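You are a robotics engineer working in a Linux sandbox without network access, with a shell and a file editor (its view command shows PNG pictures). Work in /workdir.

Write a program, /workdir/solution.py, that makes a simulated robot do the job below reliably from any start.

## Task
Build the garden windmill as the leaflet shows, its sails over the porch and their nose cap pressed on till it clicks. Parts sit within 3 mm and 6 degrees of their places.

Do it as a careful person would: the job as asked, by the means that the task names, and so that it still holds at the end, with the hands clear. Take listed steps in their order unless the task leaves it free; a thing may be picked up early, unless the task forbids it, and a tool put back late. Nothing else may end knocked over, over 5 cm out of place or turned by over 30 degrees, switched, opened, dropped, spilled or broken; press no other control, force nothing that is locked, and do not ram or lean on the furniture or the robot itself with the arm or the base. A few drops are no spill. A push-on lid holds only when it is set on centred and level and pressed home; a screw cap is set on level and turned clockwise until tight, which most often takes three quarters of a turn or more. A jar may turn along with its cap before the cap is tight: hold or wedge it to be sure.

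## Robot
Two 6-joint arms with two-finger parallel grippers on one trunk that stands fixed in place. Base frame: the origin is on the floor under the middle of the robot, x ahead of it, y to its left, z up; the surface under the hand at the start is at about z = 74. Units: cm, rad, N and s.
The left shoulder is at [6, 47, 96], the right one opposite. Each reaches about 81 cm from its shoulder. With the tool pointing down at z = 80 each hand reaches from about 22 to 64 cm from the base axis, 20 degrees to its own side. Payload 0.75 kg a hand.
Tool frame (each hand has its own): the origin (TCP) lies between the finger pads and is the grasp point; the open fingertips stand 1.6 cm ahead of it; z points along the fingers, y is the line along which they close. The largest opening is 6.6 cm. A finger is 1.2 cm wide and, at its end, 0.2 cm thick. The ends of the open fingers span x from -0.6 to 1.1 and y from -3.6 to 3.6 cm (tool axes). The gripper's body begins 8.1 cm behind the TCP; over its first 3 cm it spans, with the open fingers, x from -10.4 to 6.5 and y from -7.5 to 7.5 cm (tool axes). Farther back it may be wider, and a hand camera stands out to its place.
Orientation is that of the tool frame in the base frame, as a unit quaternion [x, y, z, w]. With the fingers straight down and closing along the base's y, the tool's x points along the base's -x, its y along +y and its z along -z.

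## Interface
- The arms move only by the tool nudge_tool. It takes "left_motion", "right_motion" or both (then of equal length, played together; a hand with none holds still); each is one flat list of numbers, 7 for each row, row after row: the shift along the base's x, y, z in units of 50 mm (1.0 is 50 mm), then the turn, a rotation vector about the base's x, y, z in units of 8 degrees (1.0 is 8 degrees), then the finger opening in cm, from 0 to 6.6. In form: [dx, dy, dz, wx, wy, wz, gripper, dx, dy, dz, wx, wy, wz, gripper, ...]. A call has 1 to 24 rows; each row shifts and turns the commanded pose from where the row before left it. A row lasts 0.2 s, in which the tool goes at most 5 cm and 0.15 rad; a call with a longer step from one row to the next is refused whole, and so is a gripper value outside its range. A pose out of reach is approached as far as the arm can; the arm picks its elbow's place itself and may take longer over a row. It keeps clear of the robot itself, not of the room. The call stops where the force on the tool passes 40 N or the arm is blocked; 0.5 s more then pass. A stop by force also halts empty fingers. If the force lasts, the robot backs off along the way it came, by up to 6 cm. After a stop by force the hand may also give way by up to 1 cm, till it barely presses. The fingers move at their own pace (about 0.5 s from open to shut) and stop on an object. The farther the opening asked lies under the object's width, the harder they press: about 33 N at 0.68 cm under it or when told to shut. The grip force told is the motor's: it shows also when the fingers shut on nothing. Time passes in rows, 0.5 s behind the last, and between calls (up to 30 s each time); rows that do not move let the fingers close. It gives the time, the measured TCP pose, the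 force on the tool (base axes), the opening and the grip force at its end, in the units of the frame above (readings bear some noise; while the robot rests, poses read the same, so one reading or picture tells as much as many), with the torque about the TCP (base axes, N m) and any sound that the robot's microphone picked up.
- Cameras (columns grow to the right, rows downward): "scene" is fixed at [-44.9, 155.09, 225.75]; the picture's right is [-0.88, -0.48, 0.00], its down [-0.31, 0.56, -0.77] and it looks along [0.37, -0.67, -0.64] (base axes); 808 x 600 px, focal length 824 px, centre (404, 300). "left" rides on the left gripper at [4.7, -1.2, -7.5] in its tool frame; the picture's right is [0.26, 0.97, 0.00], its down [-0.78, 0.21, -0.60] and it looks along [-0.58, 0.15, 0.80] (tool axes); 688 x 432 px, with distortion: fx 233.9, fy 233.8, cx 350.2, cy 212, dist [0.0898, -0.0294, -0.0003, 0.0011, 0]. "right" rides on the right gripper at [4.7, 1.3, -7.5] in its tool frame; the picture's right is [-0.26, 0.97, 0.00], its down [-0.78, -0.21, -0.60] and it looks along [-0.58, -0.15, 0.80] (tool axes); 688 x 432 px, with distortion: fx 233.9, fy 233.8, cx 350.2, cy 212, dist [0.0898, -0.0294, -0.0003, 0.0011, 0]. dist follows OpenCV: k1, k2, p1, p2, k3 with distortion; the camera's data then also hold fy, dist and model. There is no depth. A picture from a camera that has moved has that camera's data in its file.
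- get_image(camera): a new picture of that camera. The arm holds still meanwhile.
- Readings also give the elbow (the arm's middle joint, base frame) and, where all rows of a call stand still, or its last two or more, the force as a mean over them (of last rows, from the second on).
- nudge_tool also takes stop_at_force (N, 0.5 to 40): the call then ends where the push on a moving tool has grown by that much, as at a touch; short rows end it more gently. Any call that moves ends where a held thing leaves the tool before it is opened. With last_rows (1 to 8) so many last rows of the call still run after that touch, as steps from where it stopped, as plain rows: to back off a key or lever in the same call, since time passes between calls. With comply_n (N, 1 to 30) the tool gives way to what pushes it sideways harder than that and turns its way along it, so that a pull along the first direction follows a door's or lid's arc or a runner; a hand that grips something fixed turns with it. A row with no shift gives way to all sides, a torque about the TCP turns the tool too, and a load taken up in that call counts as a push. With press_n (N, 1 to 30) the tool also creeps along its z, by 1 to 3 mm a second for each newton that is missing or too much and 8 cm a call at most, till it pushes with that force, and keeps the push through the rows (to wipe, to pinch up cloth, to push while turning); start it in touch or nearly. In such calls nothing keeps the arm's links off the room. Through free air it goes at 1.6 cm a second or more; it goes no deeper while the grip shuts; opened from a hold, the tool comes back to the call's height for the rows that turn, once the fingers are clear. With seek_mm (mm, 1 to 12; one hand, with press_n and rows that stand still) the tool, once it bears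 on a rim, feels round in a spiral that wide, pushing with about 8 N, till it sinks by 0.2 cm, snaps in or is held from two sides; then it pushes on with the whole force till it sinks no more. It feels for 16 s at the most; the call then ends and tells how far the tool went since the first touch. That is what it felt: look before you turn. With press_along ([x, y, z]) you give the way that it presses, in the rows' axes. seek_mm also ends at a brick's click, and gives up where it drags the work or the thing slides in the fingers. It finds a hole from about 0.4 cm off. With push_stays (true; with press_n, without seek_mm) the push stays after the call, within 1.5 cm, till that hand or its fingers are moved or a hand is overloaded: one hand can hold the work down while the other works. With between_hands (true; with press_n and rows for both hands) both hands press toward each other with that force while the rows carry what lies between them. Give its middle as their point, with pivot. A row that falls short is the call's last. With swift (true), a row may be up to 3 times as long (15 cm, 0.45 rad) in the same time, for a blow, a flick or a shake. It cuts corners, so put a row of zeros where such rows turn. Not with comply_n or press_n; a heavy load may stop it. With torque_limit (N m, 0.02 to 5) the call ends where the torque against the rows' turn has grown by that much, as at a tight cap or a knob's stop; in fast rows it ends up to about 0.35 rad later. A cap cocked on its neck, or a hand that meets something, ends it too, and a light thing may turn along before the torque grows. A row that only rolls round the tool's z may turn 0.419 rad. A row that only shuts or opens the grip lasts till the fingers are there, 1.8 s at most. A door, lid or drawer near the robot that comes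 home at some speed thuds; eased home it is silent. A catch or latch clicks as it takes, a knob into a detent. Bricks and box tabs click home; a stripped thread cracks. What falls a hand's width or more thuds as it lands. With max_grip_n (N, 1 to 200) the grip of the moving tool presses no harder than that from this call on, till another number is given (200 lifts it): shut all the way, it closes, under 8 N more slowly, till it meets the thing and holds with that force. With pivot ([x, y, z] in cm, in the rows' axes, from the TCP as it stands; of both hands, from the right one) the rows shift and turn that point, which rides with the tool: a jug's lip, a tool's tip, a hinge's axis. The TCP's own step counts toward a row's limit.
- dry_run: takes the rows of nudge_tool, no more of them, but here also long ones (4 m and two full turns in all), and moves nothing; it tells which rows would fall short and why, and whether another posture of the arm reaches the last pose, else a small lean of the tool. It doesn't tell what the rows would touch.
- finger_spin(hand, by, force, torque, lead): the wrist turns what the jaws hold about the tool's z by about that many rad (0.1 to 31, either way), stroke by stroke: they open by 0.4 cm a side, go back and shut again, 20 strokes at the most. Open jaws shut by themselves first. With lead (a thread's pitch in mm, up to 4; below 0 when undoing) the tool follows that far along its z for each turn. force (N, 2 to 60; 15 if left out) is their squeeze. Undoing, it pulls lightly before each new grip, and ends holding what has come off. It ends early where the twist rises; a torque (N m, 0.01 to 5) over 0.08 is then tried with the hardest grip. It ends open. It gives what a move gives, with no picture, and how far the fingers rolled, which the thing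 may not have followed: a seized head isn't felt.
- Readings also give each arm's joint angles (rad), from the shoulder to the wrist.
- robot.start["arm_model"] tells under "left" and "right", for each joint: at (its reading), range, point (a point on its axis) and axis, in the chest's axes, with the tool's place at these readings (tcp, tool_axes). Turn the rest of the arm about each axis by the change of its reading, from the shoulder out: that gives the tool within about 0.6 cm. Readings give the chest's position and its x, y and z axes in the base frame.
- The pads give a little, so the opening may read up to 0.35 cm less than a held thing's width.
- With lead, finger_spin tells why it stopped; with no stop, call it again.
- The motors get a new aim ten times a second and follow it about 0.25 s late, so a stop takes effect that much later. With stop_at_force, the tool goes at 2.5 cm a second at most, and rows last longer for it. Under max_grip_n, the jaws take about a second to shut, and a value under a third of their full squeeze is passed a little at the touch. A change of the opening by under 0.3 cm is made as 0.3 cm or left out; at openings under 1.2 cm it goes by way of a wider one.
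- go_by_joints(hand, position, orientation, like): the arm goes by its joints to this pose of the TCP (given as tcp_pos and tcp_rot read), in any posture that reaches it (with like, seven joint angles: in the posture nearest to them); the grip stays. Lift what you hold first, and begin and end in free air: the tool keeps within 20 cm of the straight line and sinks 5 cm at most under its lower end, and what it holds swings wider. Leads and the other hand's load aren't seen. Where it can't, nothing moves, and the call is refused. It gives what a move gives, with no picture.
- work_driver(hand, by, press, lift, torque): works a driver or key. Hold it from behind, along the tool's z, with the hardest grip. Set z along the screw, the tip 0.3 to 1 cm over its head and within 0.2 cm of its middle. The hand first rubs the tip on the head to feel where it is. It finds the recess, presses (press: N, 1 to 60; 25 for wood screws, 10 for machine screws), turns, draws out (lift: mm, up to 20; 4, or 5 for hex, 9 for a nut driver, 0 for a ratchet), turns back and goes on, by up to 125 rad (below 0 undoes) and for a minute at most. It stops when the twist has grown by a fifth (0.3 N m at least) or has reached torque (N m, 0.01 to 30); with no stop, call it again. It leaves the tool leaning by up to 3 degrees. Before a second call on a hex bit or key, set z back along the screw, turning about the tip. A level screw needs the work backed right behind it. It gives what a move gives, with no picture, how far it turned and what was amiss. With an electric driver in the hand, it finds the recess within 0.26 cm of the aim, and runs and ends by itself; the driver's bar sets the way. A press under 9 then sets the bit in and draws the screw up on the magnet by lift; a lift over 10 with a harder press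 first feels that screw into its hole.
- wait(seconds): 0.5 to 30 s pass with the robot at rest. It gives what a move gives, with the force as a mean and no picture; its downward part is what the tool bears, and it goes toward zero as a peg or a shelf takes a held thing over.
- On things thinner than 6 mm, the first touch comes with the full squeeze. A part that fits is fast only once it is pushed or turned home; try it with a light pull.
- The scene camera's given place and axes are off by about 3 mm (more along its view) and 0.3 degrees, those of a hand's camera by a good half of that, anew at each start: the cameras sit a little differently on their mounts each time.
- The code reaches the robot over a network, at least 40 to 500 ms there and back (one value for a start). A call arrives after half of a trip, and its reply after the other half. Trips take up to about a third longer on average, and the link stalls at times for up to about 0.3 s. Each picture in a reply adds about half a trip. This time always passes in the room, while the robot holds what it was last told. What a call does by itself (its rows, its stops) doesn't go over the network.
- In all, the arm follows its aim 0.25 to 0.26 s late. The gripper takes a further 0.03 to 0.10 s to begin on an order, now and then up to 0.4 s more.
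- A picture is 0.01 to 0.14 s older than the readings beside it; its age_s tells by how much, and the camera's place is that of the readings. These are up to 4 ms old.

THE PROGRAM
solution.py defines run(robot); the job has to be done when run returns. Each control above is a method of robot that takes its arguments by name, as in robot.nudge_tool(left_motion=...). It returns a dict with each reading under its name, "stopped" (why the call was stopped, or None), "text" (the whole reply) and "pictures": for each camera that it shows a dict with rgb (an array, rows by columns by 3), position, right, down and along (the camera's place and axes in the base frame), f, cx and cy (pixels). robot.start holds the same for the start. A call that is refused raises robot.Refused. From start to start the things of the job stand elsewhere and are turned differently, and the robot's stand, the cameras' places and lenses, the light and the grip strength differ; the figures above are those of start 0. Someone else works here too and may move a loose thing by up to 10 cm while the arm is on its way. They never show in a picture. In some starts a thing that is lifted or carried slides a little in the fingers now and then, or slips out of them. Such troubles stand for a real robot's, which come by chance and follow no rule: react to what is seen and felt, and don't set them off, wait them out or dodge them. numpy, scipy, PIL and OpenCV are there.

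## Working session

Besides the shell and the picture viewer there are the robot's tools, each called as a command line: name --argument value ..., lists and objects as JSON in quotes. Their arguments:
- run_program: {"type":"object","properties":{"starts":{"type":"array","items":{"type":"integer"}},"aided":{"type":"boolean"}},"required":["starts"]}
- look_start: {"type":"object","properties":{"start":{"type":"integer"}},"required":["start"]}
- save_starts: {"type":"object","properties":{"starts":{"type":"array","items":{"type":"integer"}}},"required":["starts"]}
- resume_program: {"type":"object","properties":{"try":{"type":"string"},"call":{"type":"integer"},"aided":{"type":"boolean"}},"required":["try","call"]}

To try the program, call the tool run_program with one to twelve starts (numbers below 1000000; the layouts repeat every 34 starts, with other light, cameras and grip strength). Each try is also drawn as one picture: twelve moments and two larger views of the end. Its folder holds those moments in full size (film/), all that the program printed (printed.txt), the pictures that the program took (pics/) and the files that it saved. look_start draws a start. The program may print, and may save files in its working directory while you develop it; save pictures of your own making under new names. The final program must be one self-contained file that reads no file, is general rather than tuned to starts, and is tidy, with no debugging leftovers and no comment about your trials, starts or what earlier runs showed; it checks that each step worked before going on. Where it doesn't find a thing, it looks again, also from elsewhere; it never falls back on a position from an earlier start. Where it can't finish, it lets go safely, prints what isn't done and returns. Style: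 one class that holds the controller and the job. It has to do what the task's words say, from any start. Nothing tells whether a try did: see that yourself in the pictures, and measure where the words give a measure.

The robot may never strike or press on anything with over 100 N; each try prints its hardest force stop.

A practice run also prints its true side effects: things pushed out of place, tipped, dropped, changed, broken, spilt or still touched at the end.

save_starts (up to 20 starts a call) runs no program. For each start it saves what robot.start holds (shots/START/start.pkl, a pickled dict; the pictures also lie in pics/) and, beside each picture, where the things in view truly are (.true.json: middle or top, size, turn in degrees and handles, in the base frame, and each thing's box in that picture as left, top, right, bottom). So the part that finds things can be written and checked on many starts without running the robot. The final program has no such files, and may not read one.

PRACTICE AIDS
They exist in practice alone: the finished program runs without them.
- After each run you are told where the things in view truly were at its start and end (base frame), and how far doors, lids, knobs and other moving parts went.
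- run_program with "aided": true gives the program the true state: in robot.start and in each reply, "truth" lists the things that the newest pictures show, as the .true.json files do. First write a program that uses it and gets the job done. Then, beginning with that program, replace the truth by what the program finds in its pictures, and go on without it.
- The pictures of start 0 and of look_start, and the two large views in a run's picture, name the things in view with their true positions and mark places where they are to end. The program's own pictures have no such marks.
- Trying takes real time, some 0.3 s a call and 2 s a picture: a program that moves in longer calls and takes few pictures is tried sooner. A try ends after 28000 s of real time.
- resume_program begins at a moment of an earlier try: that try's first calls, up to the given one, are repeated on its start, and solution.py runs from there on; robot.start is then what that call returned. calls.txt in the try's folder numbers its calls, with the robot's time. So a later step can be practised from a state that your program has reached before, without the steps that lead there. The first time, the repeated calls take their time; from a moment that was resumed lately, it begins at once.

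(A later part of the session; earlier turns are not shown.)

```bash
cd /workdir; kill -- -$(cat /tmp/bash_jobs.1000/064cc3f27be7/pid); cat src/a_geom.py src/b_models.py
```

```text
"""Builds the garden windmill with two arms, guided by the hand cameras.

Every part has a solid model. Its edges are fitted to the pictures, and one Kalman filter turns
the fits into the places of all parts and the true geometry of both arms. Grasps and paths are
planned on the same models. Lengths are in cm, angles in rad, poses are 4 x 4 matrices.
"""
from types import SimpleNamespace as Bag

import cv2
import numpy as np
from numpy.linalg import inv
from scipy.ndimage import distance_transform_edt
from scipy.spatial import ConvexHull
from scipy.spatial.transform import Rotation

DEG = np.pi / 180
X, Y, Z = range(3)
UP = np.array([0.0, 0.0, 1.0])
TABLE = 74.0
HANDS = ("left", "right")
OTHER = dict(left="right", right="left")


# ---------------------------------------------------------------- poses

def move(x=0.0, y=0.0, z=0.0):
    pose = np.zeros(np.broadcast(x, y, z).shape + (4, 4)) + np.eye(4)
    pose[..., X, 3], pose[..., Y, 3], pose[..., Z, 3] = x, y, z
    return pose


def spin(axis, angle):
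    pose = np.zeros(np.shape(angle) + (4, 4)) + np.eye(4)
    a, b = (axis + 1) % 3, (axis + 2) % 3
    pose[..., a, a] = pose[..., b, b] = np.cos(angle)
    pose[..., b, a] = np.sin(angle)
    pose[..., a, b] = -pose[..., b, a]
    return pose


def upright(x, y, z, yaw):
    return move(x, y, z) @ spin(Z, yaw)


def shifted(pose, by):
    return move(*np.moveaxis(np.asarray(by), -1, 0)) @ pose


def apply(pose, points):
    return np.asarray(points) @ np.swapaxes(pose[..., :3, :3], -1, -2) + pose[..., None, :3, 3]


def place_of(pose):
    return pose[..., :3, 3]


def yaw_of(pose):
    return np.arctan2(pose[..., Y, X], pose[..., X, X])


def stance_of(pose):
    """The x, y and yaw of a pose that stands on the table."""
    return np.array([pose[X, 3], pose[Y, 3], yaw_of(pose)])


def standing(stance):
    return upright(stance[..., 0], stance[..., 1], TABLE, stance[..., 2])


def stance_change(start, end):
    change = end - start
    change[..., 2] = wrap(change[..., 2])
    return change


def twist(step):
    """The pose of a shift and a rotation vector."""
    pose = move(step[..., X], step[..., Y], step[..., Z])
    pose[..., :3, :3] = Rotation.from_rotvec(step[..., 3:]).as_matrix()
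    return pose


def untwist(pose):
    return np.concatenate([place_of(pose), Rotation.from_matrix(pose[..., :3, :3]).as_rotvec()], -1)


def adjoint(pose):
    """Carries a small twist from the pose's own axes into the axes that the pose is given in."""
    axes, (x, y, z) = pose[:3, :3], place_of(pose)
    out = np.zeros((6, 6))
    out[:3, :3] = out[3:, 3:] = axes
    out[:3, 3:] = np.array([[0, -z, y], [z, 0, -x], [-y, x, 0]]) @ axes
    return out


def wrap(angle, period=2 * np.pi):
    return (angle + period / 2) % period - period / 2


def length(vector):
    return np.sqrt(np.square(vector).sum(-1))


def unit(vector):
    return vector / (length(vector)[..., None] + 1e-12)


# ---------------------------------------------------------------- solid models

PAINTS = dict(
    table=(217, 177, 113), green=(96, 130, 93), brick=(235, 140, 100), slab=(188, 180, 152),
    white=(295, 290, 262), pale=(278, 236, 150), thatch=(194, 160, 98), tar=(100, 92, 78),
    red=(250, 95, 70), cream=(255, 243, 197), yellow=(295, 238, 90), rack=(146, 111, 68),
    block=(195, 148, 92), iron=(80, 72, 62), plank=(228, 183, 107), door=(96, 130, 93), hole=(45, 40, 32),
    paper=(330, 330, 310))
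SIDE_LIGHT = np.array([0.52, 0.46, 0.39])


def box(x0, x1, y0, y1, z0, z1):
    return np.array([(x, y, z) for x in (x0, x1) for y in (y0, y1) for z in (z0, z1)], float)


def post(width, depth, z0, z1):
    return box(-width / 2, width / 2, -depth / 2, depth / 2, z0, z1)


def stub(width, depth, z0, z1):
    """A post with a bevelled top."""
    return np.vstack([post(width, depth, z0, z1 - 0.22), post(width - 0.3, depth - 0.3, z0, z1)[1::2]])


def lathe(sides, *rings):
    """Corners of a solid with a regular section; each ring is a width across flats and a height."""
    angles = (np.arange(sides) + 0.5) * 2 * np.pi / sides
    scale = 0.5 / np.cos(np.pi / sides)
    return np.array([(w * scale * np.cos(a), w * scale * np.sin(a), z) for w, z in rings for a in angles])


def prism(outline, y0, y1):
    return np.array([(x, y, z) for y in (y0, y1) for x, z in outline], float)


def around(times, shapes):
    return [(apply(spin(Z, k * 2 * np.pi / times), corners), paint)
            for k in range(times) for corners, paint in shapes]


def mirrored(shapes):
    return [(corners * (side, 1, 1), paint) for side in (1, -1) for corners, paint in shapes]


def solid_set(shapes, spacing):
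    """Face planes and points along the edges of a union of convex, painted solids."""
    planes, points, tangents = [], [], []
    for corners, _ in shapes:
        faces = ConvexHull(corners).equations
        faces = faces[np.unique(faces.round(4) + 0.0, axis=0, return_index=True)[1]]
        on_face = (np.abs(corners @ faces[:, :3].T + faces[:, 3]) < 1e-3).astype(int)
        planes.append(faces)
        for a, b in corners[np.argwhere(np.triu(on_face @ on_face.T, 1) >= 2)]:
            count = max(1, round(length(b - a) / spacing))
            points += [a + (b - a) * (k + 0.5) / count for k in range(count)]
            tangents += [unit(b - a)] * count
    counts = [len(faces) for faces in planes]
    corners = np.vstack([corners for corners, _ in shapes])
    solids = Bag(shapes=shapes, planes=np.vstack(planes), first=np.cumsum([0] + counts[:-1]),
                 owner=np.repeat(np.arange(len(shapes)), counts), corners=corners,
                 low=corners.min(0), high=corners.max(0),
                 paints=np.array([PAINTS[paint] for _, paint in shapes], float))
    outside = distance_to(solids, np.array(points)) > -1e-3
    solids.points, solids.tangents = np.array(points)[outside], np.array(tangents)[outside]
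    return solids


def distance_to(solids, points):
    """A lower bound of each point's distance from the solids; below zero inside."""
    heights = points @ solids.planes[:, :3].T + solids.planes[:, 3]
    return np.maximum.reduceat(heights, solids.first, axis=1).min(1)


def model(shapes, key, turns=1, bulk=None, grips=()):
    """A thing: its looks, the paint that gives it away, its symmetry, its bulk and where to hold it."""
    thing = solid_set(shapes, 0.16)
    thing.key, thing.turns, thing.grips, thing.templates = key, turns, grips, {}
    thing.likes = spin(Z, np.arange(turns) * 2 * np.pi / turns)
    thing.bulk = solid_set([(corners, key) for corners in bulk] if bulk else shapes, 1.2)
    thing.radius, thing.middle = length(thing.corners[:, :2]).max(), (thing.low + thing.high) / 2
    thing.weight = 0.006 * sum(ConvexHull(corners).volume for corners, _ in shapes)
    return thing


def grip(across, width, depth, tilts, at=(0, 0), spare=1.4, cost=0.0):
    """Jaws closing at these headings, fingertips down to this height, the tool leaning by these angles."""
    return [Bag(pose=upright(*at, depth + 0.3 * np.cos(t) + 0.5 * abs(np.sin(t)), a * DEG) @ spin(Y, np.pi + t) @ inv(PAD),
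                width=width, opening=min(width + spare, WIDEST), cost=cost + (abs(t) - abs(tilts[0]) * DEG) ** 2)
            for a in across for t in np.multiply(tilts, DEG)]


PAD = move(0.4, 0, 1.25)
WIDEST = 6.6
BY_X, BY_Y = (90, 270), (0, 180)
LEANS = (0, 10, -10, 20, -20, 30, -30, 40, -40, 50, -50, 60, -60)


def pegged(shapes, height, key, turns, bulk):
    peg = stub(3, 3, height, height + 1.41)
    return model(shapes + [(peg, "pale")], key, turns, bulk + [peg], grip(BY_X + BY_Y, 3.0, height + 0.25, LEANS))


def foot_model():
    slab, body = stub(15, 15, 0, 1.42), lathe(8, (9.6, 1.42), (9.6, 5.79))
    frame = mirrored([(box(1.37, 1.69, -6.75, -4.7, 1.42, 1.91), "white")])
    frame.append((box(-1.69, 1.69, -7.09, -6.75, 1.42, 1.91), "white"))
    windows = around(4, [(box(-0.7, 0.7, -4.91, -4.7, 2.93, 4.6), "slab")])[1:]
    return pegged([(slab, "slab"), (body, "brick")] + frame + windows, 5.79, "brick", 1,
                  [slab, body, box(-1.69, 1.69, -7.09, -4.7, 1.42, 1.91)])


def porch_model():
    return model([(post(2.6, 1.8, 0, 3.19), "white"), (prism([(-1.3, 3.19), (1.3, 3.19), (0, 3.92)], -0.9, 0.9), "red"),
                  (box(-0.79, 0.79, -0.95, -0.8, 0.6, 2.91), "door")], "red",
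                 grips=grip(BY_X, 2.6, 2.0, LEANS) + grip(BY_Y, 1.85, 2.0, LEANS))


def deck_model():
    slant = np.tan(np.pi / 8)
    walls = [[(side * r * slant, -r, 0) for side in (1, -1) for r in radii] for radii in ((7.08, 7.41), (7.99, 8.3))]
    end = np.array([(2.74, -7.41, 0), (2.74, -7.99, 0)])
    walls.append(np.vstack([end, apply(spin(Z, np.pi / 4), end * (-1, 1, 1)), [(7.99 * slant, -7.99, 0)]]))
    rim = around(8, [(np.vstack([wall + 0.8 * UP, wall + 1.57 * UP]), "green") for wall in walls])
    plinth = lathe(8, (9.2, 0.8), (9.2, 1.8))
    return pegged([(lathe(8, (16.6, 0), (16.6, 0.8)), "plank"), (plinth, "white")] + rim, 1.8, "white", 4,
                  [lathe(8, (16.6, 0), (16.6, 1.57)), plinth])


def railing_model():
    balusters = [(post(0.42, 0.37, 1.1, 2.62) + (0.82 * k, 0, 0), "white") for k in range(-3, 4)]
    return model([(stub(5.4, 0.5, -1.1, 0) * (1, 1, -1), "white"), (post(5.4, 0.48, 2.62, 3.2), "white")] + balusters,
                 "white", 2, [post(5.4, 0.5, 0, 3.2)],
                 grip(BY_Y, 0.5, 2.55, LEANS[:9]) + grip(BY_X, 5.4, 2.6, LEANS[:9], spare=0.8, cost=1.5))


def storey_model(width, height, window):
    body = lathe(8, (width, 0), (width - 1.2, height - 0.01))
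    windows = around(4, [(box(-window / 2, window / 2, 0.25 - width / 2, -2, 1.35, 1.35 + 1.19 * window), "slab")])
    return pegged([(body, "thatch")] + windows, height - 0.01, "pale", 4, [body])


def floor_model():
    base = post(5.8, 7.8, 0, 1.8)
    cheeks = [box(0.5, 1.85, -2.06, 2.94, 1.8, 2.6), box(1.12, 1.85, -2.94, -2.06, 1.8, 2.6),
              box(0.5, 1.85, -3.4, -2.94, 1.8, 2.6)]
    return model([(base, "green"), (box(-1.85, 1.85, 2.94, 3.4, 1.8, 2.6), "pale"),
                  (box(-2.4, 2.4, -3.95, -3.8, 0.33, 1.47), "white")] + mirrored([(cheek, "pale") for cheek in cheeks]),
                 "green", 1, [base, post(3.7, 6.8, 1.8, 2.6)], grip(BY_X, 3.7, 1.98, LEANS))


def shaft_model():
    pieces = [post(0.8, 1.6, 0, 7.6), post(2, 1.6, 5.0, 5.7), stub(0.8, 1.2, 7.6, 8.8), stub(0.6, 0.9, 8.8, 10.0),
              lathe(12, (0.47, 10.0), (0.47, 10.7), (0.25, 10.88))]
    return model([(piece, "iron") for piece in pieces], "iron", 2,
                 grips=grip(BY_X, 0.8, 6.6, (50, -50, 60, -60, 70, -70) + LEANS[:9]))


def roof_model():
    def arch(radius):
        return [(radius * np.cos(a), 1.2 + radius * np.sin(a)) for a in np.linspace(0, np.pi, 13)]

    body = prism([(-2.91, 0), (2.91, 0)] + arch(2.91), -3.9, 3.9)
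    gable = [(prism(arch(2.48), -3.92, -3.8), "thatch")] + mirrored([(box(0.5, 1.95, -3.92, -3.8, 0, 1.2), "thatch")])
    holes = [(box(-0.5, 0.5, -3.93, -3.8, 0, 1.68), "hole"),
             (prism([(-0.35, 3), (0.35, 3), (-0.35, 4.08), (0.35, 4.08), (0, 4.12)], -0.45, 0.25), "hole")]
    return model([(body, "tar")] + gable + holes, "tar", 1, [body], grip(BY_X, 5.8, 0.5, LEANS))


def sails_model(cloth, hole_x, hole_y):
    arm = [(box(hole_x / 2, 1.4, -1.4, 1.4, 0, 1.2), "green"),
           (box(-hole_x / 2, hole_x / 2, hole_y / 2, 1.4, 0, 1.2), "green"),
           (box(1.4, 11.6, -0.33, 0.33, 0, 0.6), "green"), (box(3.2, 11.55, -3.4, -0.33, 0, 0.39), cloth)]
    bulk = [post(2.8, 2.8, 0, 1.2), post(23.2, 0.66, 0, 0.6)] + [corners for corners, _ in around(2, arm[3:])]
    return model(around(2, arm), cloth, 2, bulk, grip(BY_Y, 2.8, 0.25, LEANS) + grip(BY_X, 2.8, 0.72, LEANS, cost=0.4))


def finial_model():
    ball = lathe(12, *[(1.19 * np.cos(a), 3.21 + 0.59 * np.sin(a)) for a in np.arange(-75, 80, 30) * DEG])
    pieces = [lathe(12, (0.3, 0), (0.56, 0.18), (0.56, 1.1)), lathe(12, (1.37, 1.1), (1.37, 2.4), (0.95, 2.6)), ball]
    return model([(piece, "red") for piece in pieces], "red", 24,
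                 [lathe(8, (0.56, 0), (0.56, 1.1)), lathe(8, (1.4, 1.1), (1.4, 2.4), (1.1, 3.8))],
                 grip(range(0, 360, 15), 1.4, 1.45, LEANS[:11]))


def nose_model():
    return model([(lathe(20, (1.99, 0), (1.99, 1.33), (1.2, 1.64), (0.3, 1.72)), "yellow")], "yellow", 24,
                 [lathe(8, (2, 0), (2, 1.7))], grip(range(0, 360, 15), 2.0, 0.3, LEANS[:11]))


RAILINGS = [f"railing {k + 1}" for k in range(8)]
RACK_PLACES = [move(x, 3.4 * row - 5.1, 1.0) for row in range(4) for x in (-3.5, 3.5)]
RACK = [(post(14, 12.4, 0, 1.0), "rack")] + [(box(-6.75, 6.75, y + 0.31 * side, y + 0.67 * side, 1.0, 1.7), "rack")
                                             for y in (-5.1, -1.7, 1.7, 5.1) for side in (1, -1)]
BLOCK = [(post(6, 5, 0, 3.2), "block"), (box(-3, 3, -7.5, -2.5, 0, 2), "block"),
         (box(-0.35, 0.35, -5.85, -5.15, 1.9, 2.01), "hole")]
BOARD = apply(spin(X, -29 * DEG), post(42, 0.02, 0, 30.2))
MODELS = dict(
    foot=foot_model(), porch=porch_model(), deck=deck_model(), **dict.fromkeys(RAILINGS, railing_model()),
    large=storey_model(9.2, 4.4, 1.35), medium=storey_model(8.0, 4.2, 1.17),
    small=storey_model(6.8, 4.0, 1.0), floor=floor_model(), shaft=shaft_model(), roof=roof_model(),
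    cream=sails_model("cream", 0.85, 1.27), red=sails_model("red", 0.96, 0.66),
    finial=finial_model(), nose=nose_model(), rack=model(RACK, "rack", 2, [post(14, 12.4, 0, 1.7)]),
    block=model(BLOCK, "block"),
    leaflet=model([(BOARD, "paper")], "paper", 1, [np.vstack([BOARD, BOARD * (1, 1, 0)])]))
MODELS["cap"] = Bag(bulk=MODELS["roof"].bulk, grips=grip(BY_X, 5.8, 0.3, LEANS, at=(0, 1.5)))
MODELS["full rack"] = model(RACK + [(apply(at, post(5.4, 0.5, 0, 3.2)), "white") for at in RACK_PLACES], "white", 2)
MODELS["full block"] = model(BLOCK + [(corners + 0.6 * UP, paint) for corners, paint in MODELS["shaft"].shapes], "iron")
```

```bash
cd /workdir; cat src/c_arm.py src/f_motion.py
```

```text
# ---------------------------------------------------------------- the arm

SHOULDERS = dict(left=move(6, 47, 96), right=move(6, -47, 96))
JOINT_SIGNS = dict(left=np.array([-1, 1, 1, -1, 1, -1]), right=np.ones(6))
JOINT_AXES = (Z, Y, Y, Z, Y, Z)
LINKS = (move(), move(), move(5.955, 0, 30), move(z=30), move(), move(z=19.97))
JOINT_LOW = np.array([-2.0, -0.9, 0.45, -2.95, 0.28, -2.95])
JOINT_HIGH = np.array([2.0, 1.22, 2.75, 2.95, 2.0, 2.95])
STIFFNESS = np.array([43, 190, 160, 10.6, 37, 10.4]) * 100
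RUN_UP = np.array([4, 8, 10, 10, 10, 10]) / 1000
PARKED = np.array([0.0, -0.45, 1.9, 0.0, 1.2, 0.0])
PLATFORM = solid_set([(box(-25, 17.8, -62, 62, 70, 84.3), "iron")]
                     + [(box(-2, 14, y - 8, y + 8, 83, 101), "iron") for y in (47, -47)], 50)


def joint_frames(joints):
    """The frame behind each joint, from the shoulder; the last is the tool's."""
    frames = [np.eye(4)]
    for j in range(6):
        frames.append(frames[-1] @ LINKS[j] @ spin(JOINT_AXES[j], joints[..., j]))
    return frames[1:]


def solve_joints(pose):
    """Joint angles for tool poses given from the shoulder; out of reach, the arm comes out straight."""
    x, y, z = np.moveaxis(place_of(pose) - 19.97 * pose[..., :3, Z], -1, 0)
    upper, crook = np.hypot(5.955, 30), np.arctan2(5.955, 30)
    bend = np.arccos(np.clip((x * x + y * y + z * z - upper ** 2 - 900) / (60 * upper), -1, 1))
    waist = np.arctan2(y, x)
    lift = np.arctan2(np.hypot(x, y), z) - np.arctan2(30 * np.sin(bend), upper + 30 * np.cos(bend)) - crook
    wrist = spin(Y, -lift - bend - crook) @ spin(Z, -waist) @ pose
    return np.stack([waist, lift, bend + crook, np.arctan2(wrist[..., Y, Z], wrist[..., X, Z]),
                     np.arccos(np.clip(wrist[..., Z, Z], -1, 1)), np.arctan2(wrist[..., Z, Y], -wrist[..., Z, X])], -1)


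def joint_motion(joints, axes):
    """How each joint moves axes that ride with the tool and are given from the shoulder."""
    return np.transpose([adjoint(inv(axes) @ frame)[:, 3 + axis] for frame, axis in zip(joint_frames(joints), JOINT_AXES)])


def tool_steps(track):
    """The shifts and turns of the tool from each posture to the next."""
    poses = joint_frames(track)[-1]
    turns = Rotation.from_matrix(poses[1:, :3, :3] @ np.swapaxes(poses[:-1, :3, :3], 1, 2))
    return np.diff(place_of(poses), axis=0), turns.as_rotvec()


def strides(track, shift, turn):
    """How many steps of at most this shift and turn it takes from each posture to the next."""
    shifts, turns = tool_steps(track)
    return np.max([length(shifts) / shift, length(turns) / turn, np.abs(np.diff(track, axis=0)).max(1) / turn], axis=0)


def resample(track, marks, wanted):
    return np.transpose([np.interp(wanted, marks, column) for column in np.transpose(track)])


def joint_room(joints):
    """How far the joint nearest to an end of its working range is from it."""
    return np.minimum(joints - JOINT_LOW, JOINT_HIGH - joints).min(-1)


def aims_for(joints, ways, push):
    """The aims that bring the joints there against gravity and friction, the pads bearing with a force and moment.

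    Each joint comes the way given; a way of 0 leaves it at rest.
    """
    frames = joint_frames(joints)
    elbow, wrist, pads = place_of(frames[2]), place_of(frames[3]), place_of(frames[5] @ PAD)
    hand = place_of(frames[5] @ move(-1.5, 0, -10.5)) - wrist
    weight = 0.081 * elbow + 0.119 * wrist + 0.074 * hand
    shoulder, roll, pitch = ((np.cross(lever, -UP) * frames[j][..., :3, JOINT_AXES[j]]).sum(-1)
                             for j, lever in ((1, weight), (3, 0.074 * hand), (4, 0.074 * hand)))
    sag = np.stack(np.broadcast_arrays(0, 3 + 2.95 * shoulder, 6.5, 9 * roll, 6 * pitch, 0), -1)
    play = np.stack(np.broadcast_arrays(3.2, 10.3 + 1.5 * shoulder, 8.5, 4, 4, 4), -1)
    torques = np.stack([((np.cross(pads - place_of(frame), push[:3]) + push[3:]) * frame[..., :3, axis]).sum(-1)
                        for frame, axis in zip(frames, JOINT_AXES)], -1)
    return joints + (ways * play - sag) / 1000 + torques / STIFFNESS


FINGER = np.array([(x, 0.11 * (1.4 - z) + outer * thickness, z) for outer in (0, 1) for x, z, thickness in (
    (-0.1, 1.55, 0.25), (0.92, 1.55, 0.25), (2.3, -5.2, 2.1), (-2.6, -5.2, 2.1))])
KNUCKLE = prism([(1.9, -3.6), (2.8, -4.8), (2.8, -5.5), (2.2, -7.3), (-2.2, -7.3), (-2.7, -5.3)], 0.65, 3.0)
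JAW = solid_set([(FINGER + np.sign(FINGER - (0.4, 0, 0)) * (0.08, 0, 0.08), "hole"), (KNUCKLE, "hole")], 50)
FINGER_POINTS = np.vstack([FINGER, solid_set([(FINGER, "iron")], 0.7).points, KNUCKLE,
                           np.linspace(FINGER[4:6].mean(0), FINGER[6:].mean(0), 8)])
HAND_BALLS = np.array(
    [(0, y, -9.9, 2.0) for y in (-5.8, -3, 0, 3, 5.8)] + [(5.0, y, -8.6, 1.7) for y in (-1.2, 1.2)]
    + [(3, 0, -10.5, 2.2), (-4.5, 0, -12.5, 2.6)] + [(-8, y, z, 2.7) for y in (-1, 1) for z in (-10.6, -13)]
    + [(0, 0, z, 3.6) for z in (-13, -16.5, -20)])
FOREARM_BALLS = np.array([(0, 0, z, 3.6) for z in np.arange(-30, 0, 4.3)])


def jaw_points(points, opening):
    return np.vstack([(points + (0, opening / 2, 0)) * (1, side, 1) for side in (1, -1)])


def hand_balls(opening):
    """Centres and radii of balls that stand for the gripper and a margin round it, in the tool's axes."""
    fingers = jaw_points(FINGER_POINTS, opening)
    return np.vstack([np.c_[fingers, 0.06 * (1.55 - fingers[:, Z])], HAND_BALLS + (0, 0, 0, 0.5)])


def finger_balls(opening):
    """A few balls that enclose the fingers."""
    return np.array([(0, side * (opening / 2 + y), z, radius) for side in (1, -1)
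                     for y, z, radius in ((0.2, 0.6, 1.2), (0.8, -2, 2), (1.6, -5.5, 2.9))])


def drawn_back(tools, out, distance):
    """Tool poses moved midway between this direction and their own way back."""
    return shifted(tools, distance * unit(unit(out) - tools[..., :3, Z]))


def fits_in(offsets, blur):
    """The chance that a part goes into its opening when it is this far off."""
    return (0.5 - 0.5 * np.tanh((np.abs(offsets) - 0.07) / blur)).prod(-1)


def load_balls(thing, pose):
    points = np.vstack([thing.bulk.corners, thing.bulk.points])
    points = np.vstack([points, thing.middle + (points[::3] - thing.middle) * (0.5, 0.5, 1)])
    return np.c_[apply(pose, points), np.zeros(len(points))]


def gaps(centres, radii, obstacles, far=3.0):
    """For each set of balls, how near it comes to a (solids, pose) of the list; at most `far`."""
    gap = np.full(len(centres), far)
    low, high = centres - (radii + far)[:, None], centres + (radii + far)[:, None]
    lowest, highest = low.min(1), high.max(1)
    for solids, pose in obstacles:
        corners = apply(pose, solids.corners)
        sets = np.flatnonzero(((highest > corners.min(0)) & (lowest < corners.max(0))).all(-1))
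        rows, balls = np.nonzero(((high[sets] > corners.min(0)) & (low[sets] < corners.max(0))).all(-1))
        if len(rows):
            np.minimum.at(gap, sets[rows], distance_to(solids, apply(inv(pose), centres[sets[rows], balls])) - radii[balls])
    return gap


    # ------------------------------------------------------------ moving

    def note(self, reply):
        """Takes in the readings of a reply; the TCP's place refines the rounded joint angles."""
        for hand, arm in self.arms.items():
            joints = np.delete(reply[f"{hand}_joint angles"], 2) * JOINT_SIGNS[hand]
            tcp = place_of(joint_frames(joints)[-1])
            rest = reply[f"{hand}_tcp_pos"] - place_of(SHOULDERS[hand]) - tcp
            self.set_joints(hand, joints + np.linalg.pinv(joint_motion(joints, move(*tcp))[:3]) @ rest)
            arm.width = reply[f"{hand}_grip_width"]
        return reply

    def aims(self, hand, joints, ways):
        arm = self.arms[hand]
        return aims_for(joints, ways, arm.push + (0, 0, self.parts[arm.load].model.weight if arm.load else 0, 0, 0, 0))

    def drive(self, **aims):
        """Sends the aims of one arm's joints, or of both arms', as rows."""
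        tracks = {hand: np.vstack([self.arms[hand].aim, rows]) for hand, rows in aims.items()}
        cuts = np.ceil(np.max([strides(track, 4.5, 0.14) for track in tracks.values()], axis=0) + 1e-9)
        times = np.cumsum(np.r_[0, np.repeat(1 / cuts, cuts.astype(int))])
        for first in range(0, len(times) - 1, 24):
            orders = {}
            for hand, track in tracks.items():
                track = resample(track, np.arange(len(track)), times[first:first + 25])
                shifts, turns = tool_steps(track)
                self.arms[hand].aim = track[-1]
                rows = np.c_[shifts / 5, turns / (8 * DEG), np.full(len(shifts), self.arms[hand].opening)]
                orders[f"{hand}_motion"] = rows.ravel().tolist()
            reply = self.note(self.robot.nudge_tool(**orders))
            if reply["stopped"] or any("out of reach" in key for key in reply):
                for hand in aims:
                    self.arms[hand].aim, self.arms[hand].in_step = self.arms[hand].joints, False
                raise RuntimeError(f"the move was cut short ({reply['stopped'] or 'out of reach'})")
        return reply

    def set_aim(self, hand, aim):
        """Sets the aims of the joints exactly, or by rows where the robot declines that."""
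        pose, arm = SHOULDERS[hand] @ joint_frames(aim)[-1], self.arms[hand]
        try:
            reply = self.note(self.robot.go_by_joints(
                hand=hand, position=place_of(pose).tolist(), orientation=Rotation.from_matrix(pose[:3, :3]).as_quat().tolist(),
                like=np.insert(aim * JOINT_SIGNS[hand], 2, 0).tolist()))
        except self.robot.Refused as why:
            self.trace("refused", why)
            return self.drive(**{hand: [aim]})
        arm.aim, arm.in_step = (arm.joints, False) if reply["stopped"] else (aim, True)
        if reply["stopped"]:
            raise RuntimeError(f"the move was cut short ({reply['stopped']})")
        return reply

    def set_jaws(self, hand, opening):
        arm = self.arms[hand]
        if opening != arm.opening:
            arm.opening = opening
            self.drive(**{hand: [arm.aim]})

    def posture(self, hand, tool):
        joints = self.joints_for(hand, tool)
        if np.min(joint_room(joints)) < -0.1:
            raise RuntimeError("a pose is out of reach")
        return joints

    def follow(self, hand, postures, pace):
        """Goes through these postures at so many cm a row, starting and ending gently."""
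        arm = self.arms[hand]
        if not arm.in_step:
            self.set_aim(hand, self.aims(hand, arm.joints, 0))
        track = np.vstack([arm.joints, postures])
        marks = np.cumsum(np.r_[0, strides(track, pace, 0.13) + 1e-9])
        speeds = np.ones(int(marks[-1]) + 2)
        speeds[[0, -1]] = 0.5
        track = resample(track, marks, np.cumsum(np.r_[0, speeds]) * marks[-1] / speeds.sum())
        ways = np.clip(np.diff(track, axis=0) / 0.0005, -1, 1)
        arm.parked = False
        return self.drive(**{hand: self.aims(hand, track, np.vstack([0.8 * ways[0], ways]))})

    def glide(self, hand, tool, pace=1.0):
        """Takes the tool straight to this pose."""
        start = self.tool(hand) @ PAD
        way = start @ twist(np.linspace(0, untwist(inv(start) @ tool @ PAD), 13)[1:]) @ inv(PAD)
        return self.follow(hand, self.posture(hand, way), pace)

    def edge_to(self, hand, joints, straight=False):
        """A short, exact move. To go straight after a turn of direction, it first takes up the friction."""
        start = self.arms[hand].joints
        ways = np.clip((joints - start) / 0.001, -1, 1)
        if straight:
            self.set_aim(hand, self.aims(hand, start, 0.7 * ways))
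        return self.set_aim(hand, self.aims(hand, joints, ways))

    def poise(self, hand, tool, back):
        """Brings the tool exactly to a pose in free air, every joint coming from the side that `back` lies on."""
        goal = self.posture(hand, tool)
        away = self.posture(hand, shifted(tool, back)) - goal
        self.edge_to(hand, goal + np.copysign(np.maximum(np.abs(away), RUN_UP), away))
        self.edge_to(hand, goal)
```

```bash
cd /workdir; cat src/d_vision.py
```

```text
# ---------------------------------------------------------------- pictures

SIGHTS = np.array([(np.sin(lean) * np.cos(a), np.sin(lean) * np.sin(a), np.cos(lean))
                   for lean, count in ((0, 1), (22 * DEG, 8), (42 * DEG, 12), (60 * DEG, 16))
                   for a in np.arange(count) * 2 * np.pi / count])


def tones(rgb):
    """Brightness and two colour differences, scaled for finding edges."""
    r, g, b = rgb[..., 0], rgb[..., 1], rgb[..., 2]
    total = r + g + b + 60
    return np.stack([total / 520, 3.5 * (r - g) / total, 1.6 * (r + g - 2 * b) / total], -1)


def plain_tones(rgb):
    """Like tones, but blur mixes these evenly, so that edges stay where they are."""
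    return (rgb / np.float32(255)) ** 1.4 @ np.array([(1, 3, 1.5), (1, -3, 1.5), (1, 0, -3)], np.float32)


def project(view, points):
    return points[..., :2] / np.maximum(points[..., 2:], 1e-3) * view.f + view.centre


def rays_of(view, pixels):
    return np.c_[(pixels - view.centre) / view.f, np.ones(len(pixels))]


def on_level(view, pixels, height):
    """Where the rays through these pixels meet a level plane."""
    rays, eye = rays_of(view, pixels) @ view.pose[:3, :3].T, place_of(view.pose)
    return eye + rays * ((height - eye[Z]) / np.minimum(rays[:, Z], -1e-3))[:, None]


def table_outline(views):
    """Half-planes (a, b, c) of the table top: a x + b y + c is below zero on it."""
    grid = np.stack(np.meshgrid(np.arange(10.0, 88), np.arange(-85.0, 85), [TABLE]), -1)[:, :, 0]
    wood, seen = 0, 0.01
    for view in views:
        pixels = project(view, apply(inv(view.pose), grid))
        wood, seen = wood + lookup(np.sqrt(view.wood) * view.free, pixels), seen + lookup(view.free, pixels)
    top = cv2.morphologyEx((wood / seen > 0.5).astype(np.uint8), cv2.MORPH_OPEN, np.ones((5, 5)))
    patches = cv2.connectedComponents(cv2.morphologyEx(top, cv2.MORPH_CLOSE, np.ones((7, 7))))[1] * top
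    return ConvexHull(grid[patches == np.bincount(patches[top > 0]).argmax()][:, :2]).equations


def ahead(points):
    """Whether points lie where the table roughly is."""
    return (points[..., X] > 19) & (points[..., X] < 88) & (np.abs(points[..., Y]) < 68)


def lookup(image, pixels):
    flat = np.clip(pixels, -9, 9999).astype(np.float32).reshape(len(pixels), -1, 2)
    return cv2.remap(image, flat, None, cv2.INTER_LINEAR).reshape(pixels.shape[:-1] + image.shape[2:])


def blank_out(view, mask, corners, margin):
    """Strikes a convex solid, given in the camera's axes, from a mask."""
    front, back = corners[corners[:, Z] >= 0.3], corners[corners[:, Z] < 0.3][:, None]
    if len(front):
        cut = back + (front - back) * ((0.3 - back[..., Z]) / (front[:, Z] - back[..., Z]))[..., None]
        hull = cv2.convexHull(project(view, np.vstack([front, cut.reshape(-1, 3)])).round().astype(np.int32))
        cv2.fillConvexPoly(mask, hull, 0)
        cv2.polylines(mask, [hull], True, 0, 2 * margin + 1)


def camera_pose(picture):
    pose = move(*picture["position"])
    pose[:3, :3] = Rotation.from_matrix(np.array([picture[k] for k in ("right", "down", "along")]).T).as_matrix()
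    return pose


def develop(picture):
    """A picture without lens distortion, with its tones and its light as judged by the table top."""
    f, centre = picture["f"], np.array([picture["cx"], picture["cy"]])
    lens, ideal = (np.array([[f, 0, centre[0]], [0, fy, centre[1]], [0, 0, 1]]) for fy in (picture.get("fy", f), f))
    inner = np.pad(np.ones(np.subtract(picture["rgb"].shape[:2], 8), np.uint8), 4)
    rgb, free = (cv2.undistort(image, lens, np.array(picture.get("dist", np.zeros(5))), None, ideal)
                 for image in (np.asarray(picture["rgb"], np.uint8), inner))
    view = Bag(rgb=rgb, f=f, centre=centre, pose=camera_pose(picture), free=free * inner, light=np.ones(3),
               tone=tones(cv2.GaussianBlur(rgb.astype(np.float32), (0, 0), 0.6)),
               plain=cv2.GaussianBlur(plain_tones(rgb), (0, 0), 0.6))
    pixels = np.argwhere(free[::8, ::8])[:, ::-1] * 8
    wood = rgb[pixels[:, 1], pixels[:, 0]].astype(float)
    wood = wood[ahead(on_level(view, pixels, TABLE)) & (wood[:, 0] > 90) & (wood[:, 1] > 1.1 * wood[:, 2])]
    if len(wood) > 30:
        view.light = np.percentile(wood, 55, axis=0) / PAINTS["table"]
    view.wood = likeness(view, view.tone, np.array(PAINTS["table"]), np.float32(1))
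    return view


def cast(bodies, rays):
    """Depth, paint, normal and body number where each ray first meets a (solids, pose) of the list."""
    hit = Bag(depth=np.full(len(rays), np.inf), paint=np.zeros((len(rays), 3)) + PAINTS["table"],
              normal=np.zeros((len(rays), 3)), body=np.full(len(rays), -1))
    for number, (solids, pose) in enumerate(bodies):
        eye, along = place_of(inv(pose)), rays @ pose[:3, :3] + 1e-12
        a, b = (solids.low - eye) / along, (solids.high - eye) / along
        near = np.flatnonzero(np.minimum(a, b).max(1).clip(0) < np.minimum(np.maximum(a, b).min(1), hit.depth))
        if not len(near):
            continue
        slope = solids.planes[:, :3] @ along[near].T + 1e-12
        reach = -(solids.planes[:, :3] @ eye + solids.planes[:, 3])[:, None] / slope
        entries = np.where(slope < 0, reach, -np.inf)
        entry = np.maximum.reduceat(entries, solids.first)
        leave = np.minimum.reduceat(np.where(slope > 0, reach, np.inf), solids.first)
        entry[(entry >= leave) | (entry <= 0)] = np.inf
        solid, depth = entry.argmin(0), entry.min(0)
        face = ((entries == depth) & (solids.owner[:, None] == solid)).argmax(0)
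        first = depth < hit.depth[near]
        near = near[first]
        hit.depth[near], hit.paint[near], hit.body[near] = depth[first], solids.paints[solid[first]], number
        hit.normal[near] = solids.planes[face[first], :3] @ pose[:3, :3].T
    return hit


def shaded(hit, up):
    """The colours of a cast under light from above, and how much each surface faces that light."""
    facing = np.where(hit.body < 0, 1, np.clip(hit.normal @ up, -0.2, 1))
    lit = np.maximum(facing, facing * (2 - facing))
    return hit.paint * (SIDE_LIGHT + (1 - SIDE_LIGHT) * lit[:, None]), facing


def likeness(view, seen, colours, facing):
    """From 0 to 1: how well the tones seen agree with these colours in the picture's light."""
    due = tones(np.minimum(colours * view.light, 255)).astype(np.float32)
    slack = (0.32 - 0.14 * facing).astype(np.float32)
    miss = (np.log((seen[..., 0] + 1e-3) / due[..., 0]) / slack) ** 2
    miss += ((seen[..., 1] - due[..., 1]) / (0.06 + 0.25 * np.abs(due[..., 1] - 0.24))) ** 2
    miss += ((seen[..., 2] - due[..., 2]) / (0.07 + 0.15 * np.abs(due[..., 2] - 0.47))) ** 2
    return 1 / (1 + 0.25 * miss) ** 2


def templates(thing, rest):
    """For each line of sight, points on and around a thing that rests so.

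    A row holds the point, the thing's colour there or next to it, how much that surface faces the light,
    whether the point is on the thing, and whether it bears the key paint.
    """
    key = rest.round(2).tobytes()
    if key not in thing.templates:
        corners, rows, random = apply(rest, thing.corners), [], np.random.default_rng(0)
        middle = (corners.min(0) + corners.max(0)) / 2
        for sight in SIGHTS:
            eye = move(*(middle + (30 + thing.radius) * sight)) @ spin(Z, np.arctan2(sight[Y], sight[X]))
            eye = eye @ spin(Y, np.arccos(sight[Z]) + np.pi)
            flat = project(Bag(f=1, centre=0), apply(inv(eye), corners))
            step = np.sqrt(np.ptp(flat, axis=0).prod()) / 36
            halo = round(0.012 / step) + 1
            grid = np.stack(np.meshgrid(*(np.arange(low - 2 * halo * step, high + 2 * halo * step, step)
                                          for low, high in zip(flat.min(0), flat.max(0))), [1.0]), -1)
            hit = cast([(thing, inv(eye) @ rest)], grid.reshape(-1, 3))
            away, nearest = distance_transform_edt(hit.body.reshape(grid.shape[:2]) < 0, return_indices=True)
            away, nearest = away.ravel(), np.ravel_multi_index(nearest, away.shape).ravel()
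            used = np.flatnonzero((away == 0) | ((away > halo) & (away <= 2 * halo)))
            colours, facing = shaded(hit, eye[Z, :3])
            _, group, sizes = np.unique(hit.paint[used] @ (1, 1e3, 1e6) + 0.5 * (facing[used] > 0.5),
                                        return_inverse=True, return_counts=True)
            share = np.cumsum(sizes[np.sort(group)] ** -0.5)
            order = np.lexsort((random.random(len(used)), group))
            drawn = used[order[np.searchsorted(share, (np.arange(120) + 0.5) / 120 * share[-1])]]
            source = nearest[drawn]
            rows.append(np.c_[apply(eye, grid.reshape(-1, 3)[drawn] * hit.depth[source, None]), colours[source],
                              facing[source], away[drawn] == 0, (hit.paint[drawn] == PAINTS[thing.key]).all(1)])
        thing.templates[key] = np.array(rows, np.float32)
    return thing.templates[key]


def match(view, template, spots, stride=1):
    """How much a picture speaks for a thing at each (x, y, yaw); what it doesn't show counts nothing."""
    poses = inv(view.pose) @ standing(spots)
    toward_eye = -np.einsum("nij,ni->nj", poses[:, :3, :3], place_of(poses)) - template[0, :, :3].mean(0)
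    rows = template[(toward_eye @ SIGHTS.T).argmax(1), ::stride]
    pixels = project(view, apply(poses.astype(np.float32), rows[..., :3]))
    like = likeness(view, lookup(view.tone, pixels), rows[..., 3:6], rows[..., 6])
    ground = lookup(view.ground, pixels)
    vote = 0.6 * (like - ground - 0.02) / (like + ground + 0.02) + 0.4 * (like - ground)
    return (np.where(rows[..., 7] > 0, vote, -np.maximum(vote, 0)) * lookup(view.unclaimed, pixels)).mean(1)


def search(views, thing, rest, random, allowed, keep=4):
    """The likeliest poses of a thing on the table by its colours, each with the pictures that show it best."""
    template = templates(thing, rest)
    marks = template[template[..., 8] > 0]
    typical = marks[marks[:, 6].argsort()[[len(marks) // 3, len(marks) * 5 // 6]]]
    seeds, scores = [np.zeros((0, 3))], [np.zeros(0)]
    for view in views:
        like = np.maximum(*(likeness(view, view.tone[::2, ::2], mark[3:6], mark[6]) for mark in typical))
        like = (like - view.ground[::2, ::2]) * view.unclaimed[::2, ::2]
        pixels = np.argwhere(like > 0.1)[:, ::-1] * 2
        pixels = pixels[allowed(on_level(view, pixels, TABLE))]
        if not len(pixels):
            continue
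        _, cell, crowd = np.unique(pixels // 24 @ (1, 99), return_inverse=True, return_counts=True)
        chance = like[pixels[:, 1] // 2, pixels[:, 0] // 2].astype(float) ** 2 / np.sqrt(crowd[cell])
        count = min(8 * len(pixels), 800 + 3000 // len(views))
        pixels = pixels[random.choice(len(pixels), count, p=chance / chance.sum())]
        mark, yaw = marks[random.integers(len(marks), size=count), None, :3], random.uniform(-np.pi, np.pi, count)
        places = on_level(view, pixels, TABLE + mark[:, 0, Z]) - apply(spin(Z, yaw), mark)[:, 0]
        seeds.append(np.c_[places[:, :2], yaw])
        scores.append(match(view, template, seeds[-1], 3))
    seeds, found = np.vstack(seeds)[np.argsort(-np.concatenate(scores))], []
    spread = np.array([0.5 + 0.15 * thing.radius, 0.5 + 0.15 * thing.radius, 0.12 + 1 / thing.radius])
    while len(seeds) and len(found) < keep:
        near = length(seeds[:, :2] - seeds[0, :2]) < 2 + 0.6 * thing.radius
        spots, seeds = seeds[near][:6], seeds[~near]
        pose = standing(spots[0])
        shown = np.array([lookup(view.unclaimed, project(view, apply(inv(view.pose) @ pose, template[0, :, :3]))).mean()
                          for view in views])
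        nearest = np.argsort(-shown / [length(place_of(view.pose) - place_of(pose)) for view in views])[:3]
        for scale in (1, 0.8, 0.6, 0.4, 0.3, 0.2, 0.12, 0.07):
            tries = np.repeat(spots[:max(1, round(6 * scale))], 20, axis=0)
            tries[1:] += random.normal(size=tries[1:].shape) * spread * scale
            tries = np.vstack([tries, spots[0] + np.outer(np.arange(1, 8), (0, 0, np.pi / 4))])
            score = sum(match(views[k], template, tries) for k in nearest) / (shown[nearest].sum() + 0.3)
            spots = tries[np.argsort(-score)]
        found.append(Bag(score=score.max(), pose=standing(spots[0]) @ rest,
                         views=[views[k] for k in nearest if shown[k] > 0.25]))
    return found


def visible_edges(view, bodies):
    """The edges of the first body that should show, with the change of tone due across each."""
    thing, pose = bodies[0]
    points, tangents = apply(pose, thing.points), thing.tangents @ pose[:3, :3].T
    flat = points[:, :2] / np.maximum(points[:, 2:], 1e-3)
    along = tangents[:, :2] - flat * tangents[:, 2:]
    span = length(along) * 0.16 * view.f / np.maximum(points[:, Z], 1e-3)
    span *= (points[:, Z] > 2) & (lookup(view.free, project(view, points)) > 0)
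    pitch = max(2.5, span.sum() / 900)
    used = np.flatnonzero(np.diff(np.cumsum(span) // pitch, prepend=0))
    used = used[cast(bodies, np.c_[flat[used], np.ones(len(used))]).depth > 0.998 * points[used, Z] - 0.03]
    points, flat, along = points[used], flat[used], unit(along[used])
    normals = np.c_[-along[:, 1], along[:, 0]]
    beside = np.vstack([flat + pixels / view.f * normals for pixels in (-1.5, -0.05, 0.05, 1.5)])
    hit = cast(bodies, np.c_[beside, np.ones(len(beside))])
    due = np.split(tones(np.minimum(shaded(hit, view.pose[Z, :3])[0] * view.light, 270)), 4)
    paint, normal, body = (np.split(values, 4) for values in (hit.paint, hit.normal, hit.body))
    step = (due[3] + due[2] - due[1] - due[0]) / 2
    smooth = (paint[1] == paint[2]).all(1) & ((normal[1] * normal[2]).sum(1) > 0.85)
    shows = (((due[3] - due[0]) * (due[2] - due[1])).sum(1) > 0.01) & ~smooth
    points, normals = points[shows], normals[shows]
    slope = np.c_[normals, -(normals * flat[shows]).sum(1)] * view.f / points[:, 2:] @ pose[:3, :3]
    return Bag(pixels=project(view, points), normals=normals, step=step[shows],
               outer=np.minimum(body[1], body[2])[shows] < 0, points=apply(inv(pose), points),
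               shadowed=np.interp(length(points), (13, 20), (0.7, 0.2)), motion=np.c_[slope, np.cross(apply(inv(pose), points), slope)])


def changes_across(image, edges, reach):
    """The pixels at each half step across each edge, and how much the image changes there."""
    line = edges.pixels[:, None] + np.arange(-reach - 1, reach + 1.1, 0.5)[:, None] * edges.normals[:, None]
    along = edges.normals[:, None, ::-1] * (1, -1)
    profile = sum(lookup(image, line + side * along) for side in (-0.7, 0.7)) / 2
    return line[:, 2:-2], profile[:, 4:] - profile[:, :-4]


def edge_strength(view, edges, reach):
    """From 0 to 1 at each half pixel across each edge: how much the picture shows that edge there."""
    line, change = changes_across(view.tone, edges, reach)
    size, hue = length(change), edges.step[:, None, 1:]
    agreement = np.clip((change * unit(edges.step)[:, None]).sum(-1) / (size + 1e-6), 0, 1) ** 2
    by_hue = np.clip(((change[..., 1:] * hue).sum(-1) + 0.01) / (0.4 * np.square(hue).sum(-1) + 0.01), 0, 1)
    size *= np.maximum(np.maximum(agreement, by_hue * edges.shadowed[:, None]), 0.15 * edges.outer[:, None])
    size *= lookup(view.free, line)
    return size ** 2 / (size ** 2 + (0.04 + 0.18 * length(edges.step))[:, None] ** 2)


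def rough_fit(view, edges, spread, random):
    """The twist, drawn from this covariance, that lays most edges on edges of the picture."""
    root = np.linalg.cholesky(spread + 1e-12 * np.eye(6))
    motion = edges.motion @ root
    scatter = np.percentile(length(motion), 80)
    reach = int(min(3.5 * scatter + 2, 36))
    some = slice(None, None, len(motion) // 130 + 1)
    strength = edge_strength(view, Bag(**{key: value[some] for key, value in vars(edges).items()}), reach)
    best, scale, rows = np.zeros((1, 6)), 1.3, np.arange(len(strength))
    while scale * scatter > 0.4:
        blurred = cv2.GaussianBlur(strength, (0, 1), max(0.6 * scale * scatter, 0.5))
        tries = np.vstack([best, best[random.integers(len(best), size=400)] + scale * random.normal(size=(400, 6))])
        columns = np.clip(np.rint(2 * (tries @ motion[some].T + reach)), 0, 4 * reach).astype(int)
        score = blurred[rows, columns].mean(1) * np.exp(-0.006 * np.square(tries).sum(1))
        best, scale = tries[np.argsort(-score)[:6]], 0.6 * scale
    return root @ best[0]


def fine_fit(view, edges, spread, drift):
    """Robust least squares on the edges near by, for a body that has gone `drift` from its prior.

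    Gives the further twist, what the picture alone tells of it, and the share of edges found.
    The seventh unknown is how far bright surfaces bleed over dark ones.
    """
    strength, size = edge_strength(view, edges, 3), length(changes_across(view.plain, edges, 3)[1])
    a, b, c = size[:, :-2], size[:, 1:-1], size[:, 2:]
    peak = (b > a) & (b >= c)
    offsets = np.arange(-2.5, 2.6, 0.5) + 0.25 * (c - a) / np.maximum(2 * b - a - c, 1e-6) * peak
    motion = np.c_[edges.motion, np.tanh(2 * edges.step[:, 0])]
    prior = np.zeros((7, 7))
    prior[:6, :6], prior[6, 6] = inv(spread + 1e-10 * np.eye(6)), 1 / 0.15 ** 2
    step, rows = np.zeros(7), np.arange(len(motion))
    for width in (2.0, 1.4, 1.0, 0.8, 0.8):
        weights = peak * strength[:, 1:-1] / (1 + ((offsets - (motion @ step)[:, None]) / width) ** 2) ** 2
        chosen = weights.argmax(1)
        weighted = motion.T * weights[rows, chosen] * 1.5
        information, pull = weighted @ motion, weighted @ offsets[rows, chosen]
        step = np.linalg.solve(information + prior, pull - prior[:, :6] @ drift)
    share = information[:6, 6] / (information[6, 6] + prior[6, 6])
    return Bag(step=step[:6], information=information[:6, :6] - np.outer(share, information[6, :6]),
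               pull=pull[:6] - share * pull[6], weights=weights[rows, chosen], quality=weights.max(1).mean(),
               pixels=edges.pixels + offsets[rows, chosen, None] * edges.normals)


def fit_body(view, bodies, spread, random):
    """Fits the first body to the picture; None if too little of it shows."""
    (thing, pose), drift = bodies[0], np.zeros(6)
    edges = visible_edges(view, bodies)
    for turn in range(5):
        if len(edges.pixels) < 10:
            return None
        if turn == 0 and np.einsum("ij,jk,ik->i", edges.motion, spread, edges.motion).mean() > 1:
            step = rough_fit(view, edges, spread, random)
        else:
            fit = fine_fit(view, edges, spread, drift)
            step = fit.step
            if turn == 4 or np.abs(edges.motion @ step).max() < 1.2:
                fit.pull, fit.step, fit.edges = fit.pull + fit.information @ drift, drift + step, edges
                return fit
        drift = drift + step
        edges = visible_edges(view, [(thing, pose @ twist(drift))] + bodies[1:])


def support(fit):
    """How much of a picture's edges a fit accounts for; an edge claimed twice counts once."""
    crowd = np.exp(-np.square(fit.pixels[:, None] - fit.pixels).sum(-1) / 8) @ fit.weights
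    return (fit.weights ** 2 / (crowd + 1e-6)).sum()


def mismatches(view, scenes, region):
    """How badly each of several scenes, drawn over a part of the picture, agrees with it."""
    outside = np.ones_like(view.free)
    blank_out(view, outside, region, 3)
    x, y, width, height = cv2.boundingRect((view.free > outside).astype(np.uint8))
    if width * height < 30:
        return np.zeros(len(scenes))
    stride = int(np.sqrt(width * height) / 110) + 1
    window = np.s_[y:y + height:stride, x:x + width:stride]
    used, seen = (view.free > outside)[window], view.tone[window]
    rays, misses = rays_of(view, np.mgrid[window][::-1].reshape(2, -1).T), []
    for bodies in scenes:
        colours = shaded(cast(bodies, rays), view.pose[Z, :3])[0].reshape(seen.shape) * view.light
        miss = np.square(seen - tones(cv2.GaussianBlur(np.minimum(colours, 255), (0, 0), 1.0 / stride))).sum(-1)
        misses.append(stride ** 2 * (miss / (miss + 0.3))[used].sum())
    return np.array(misses)
```

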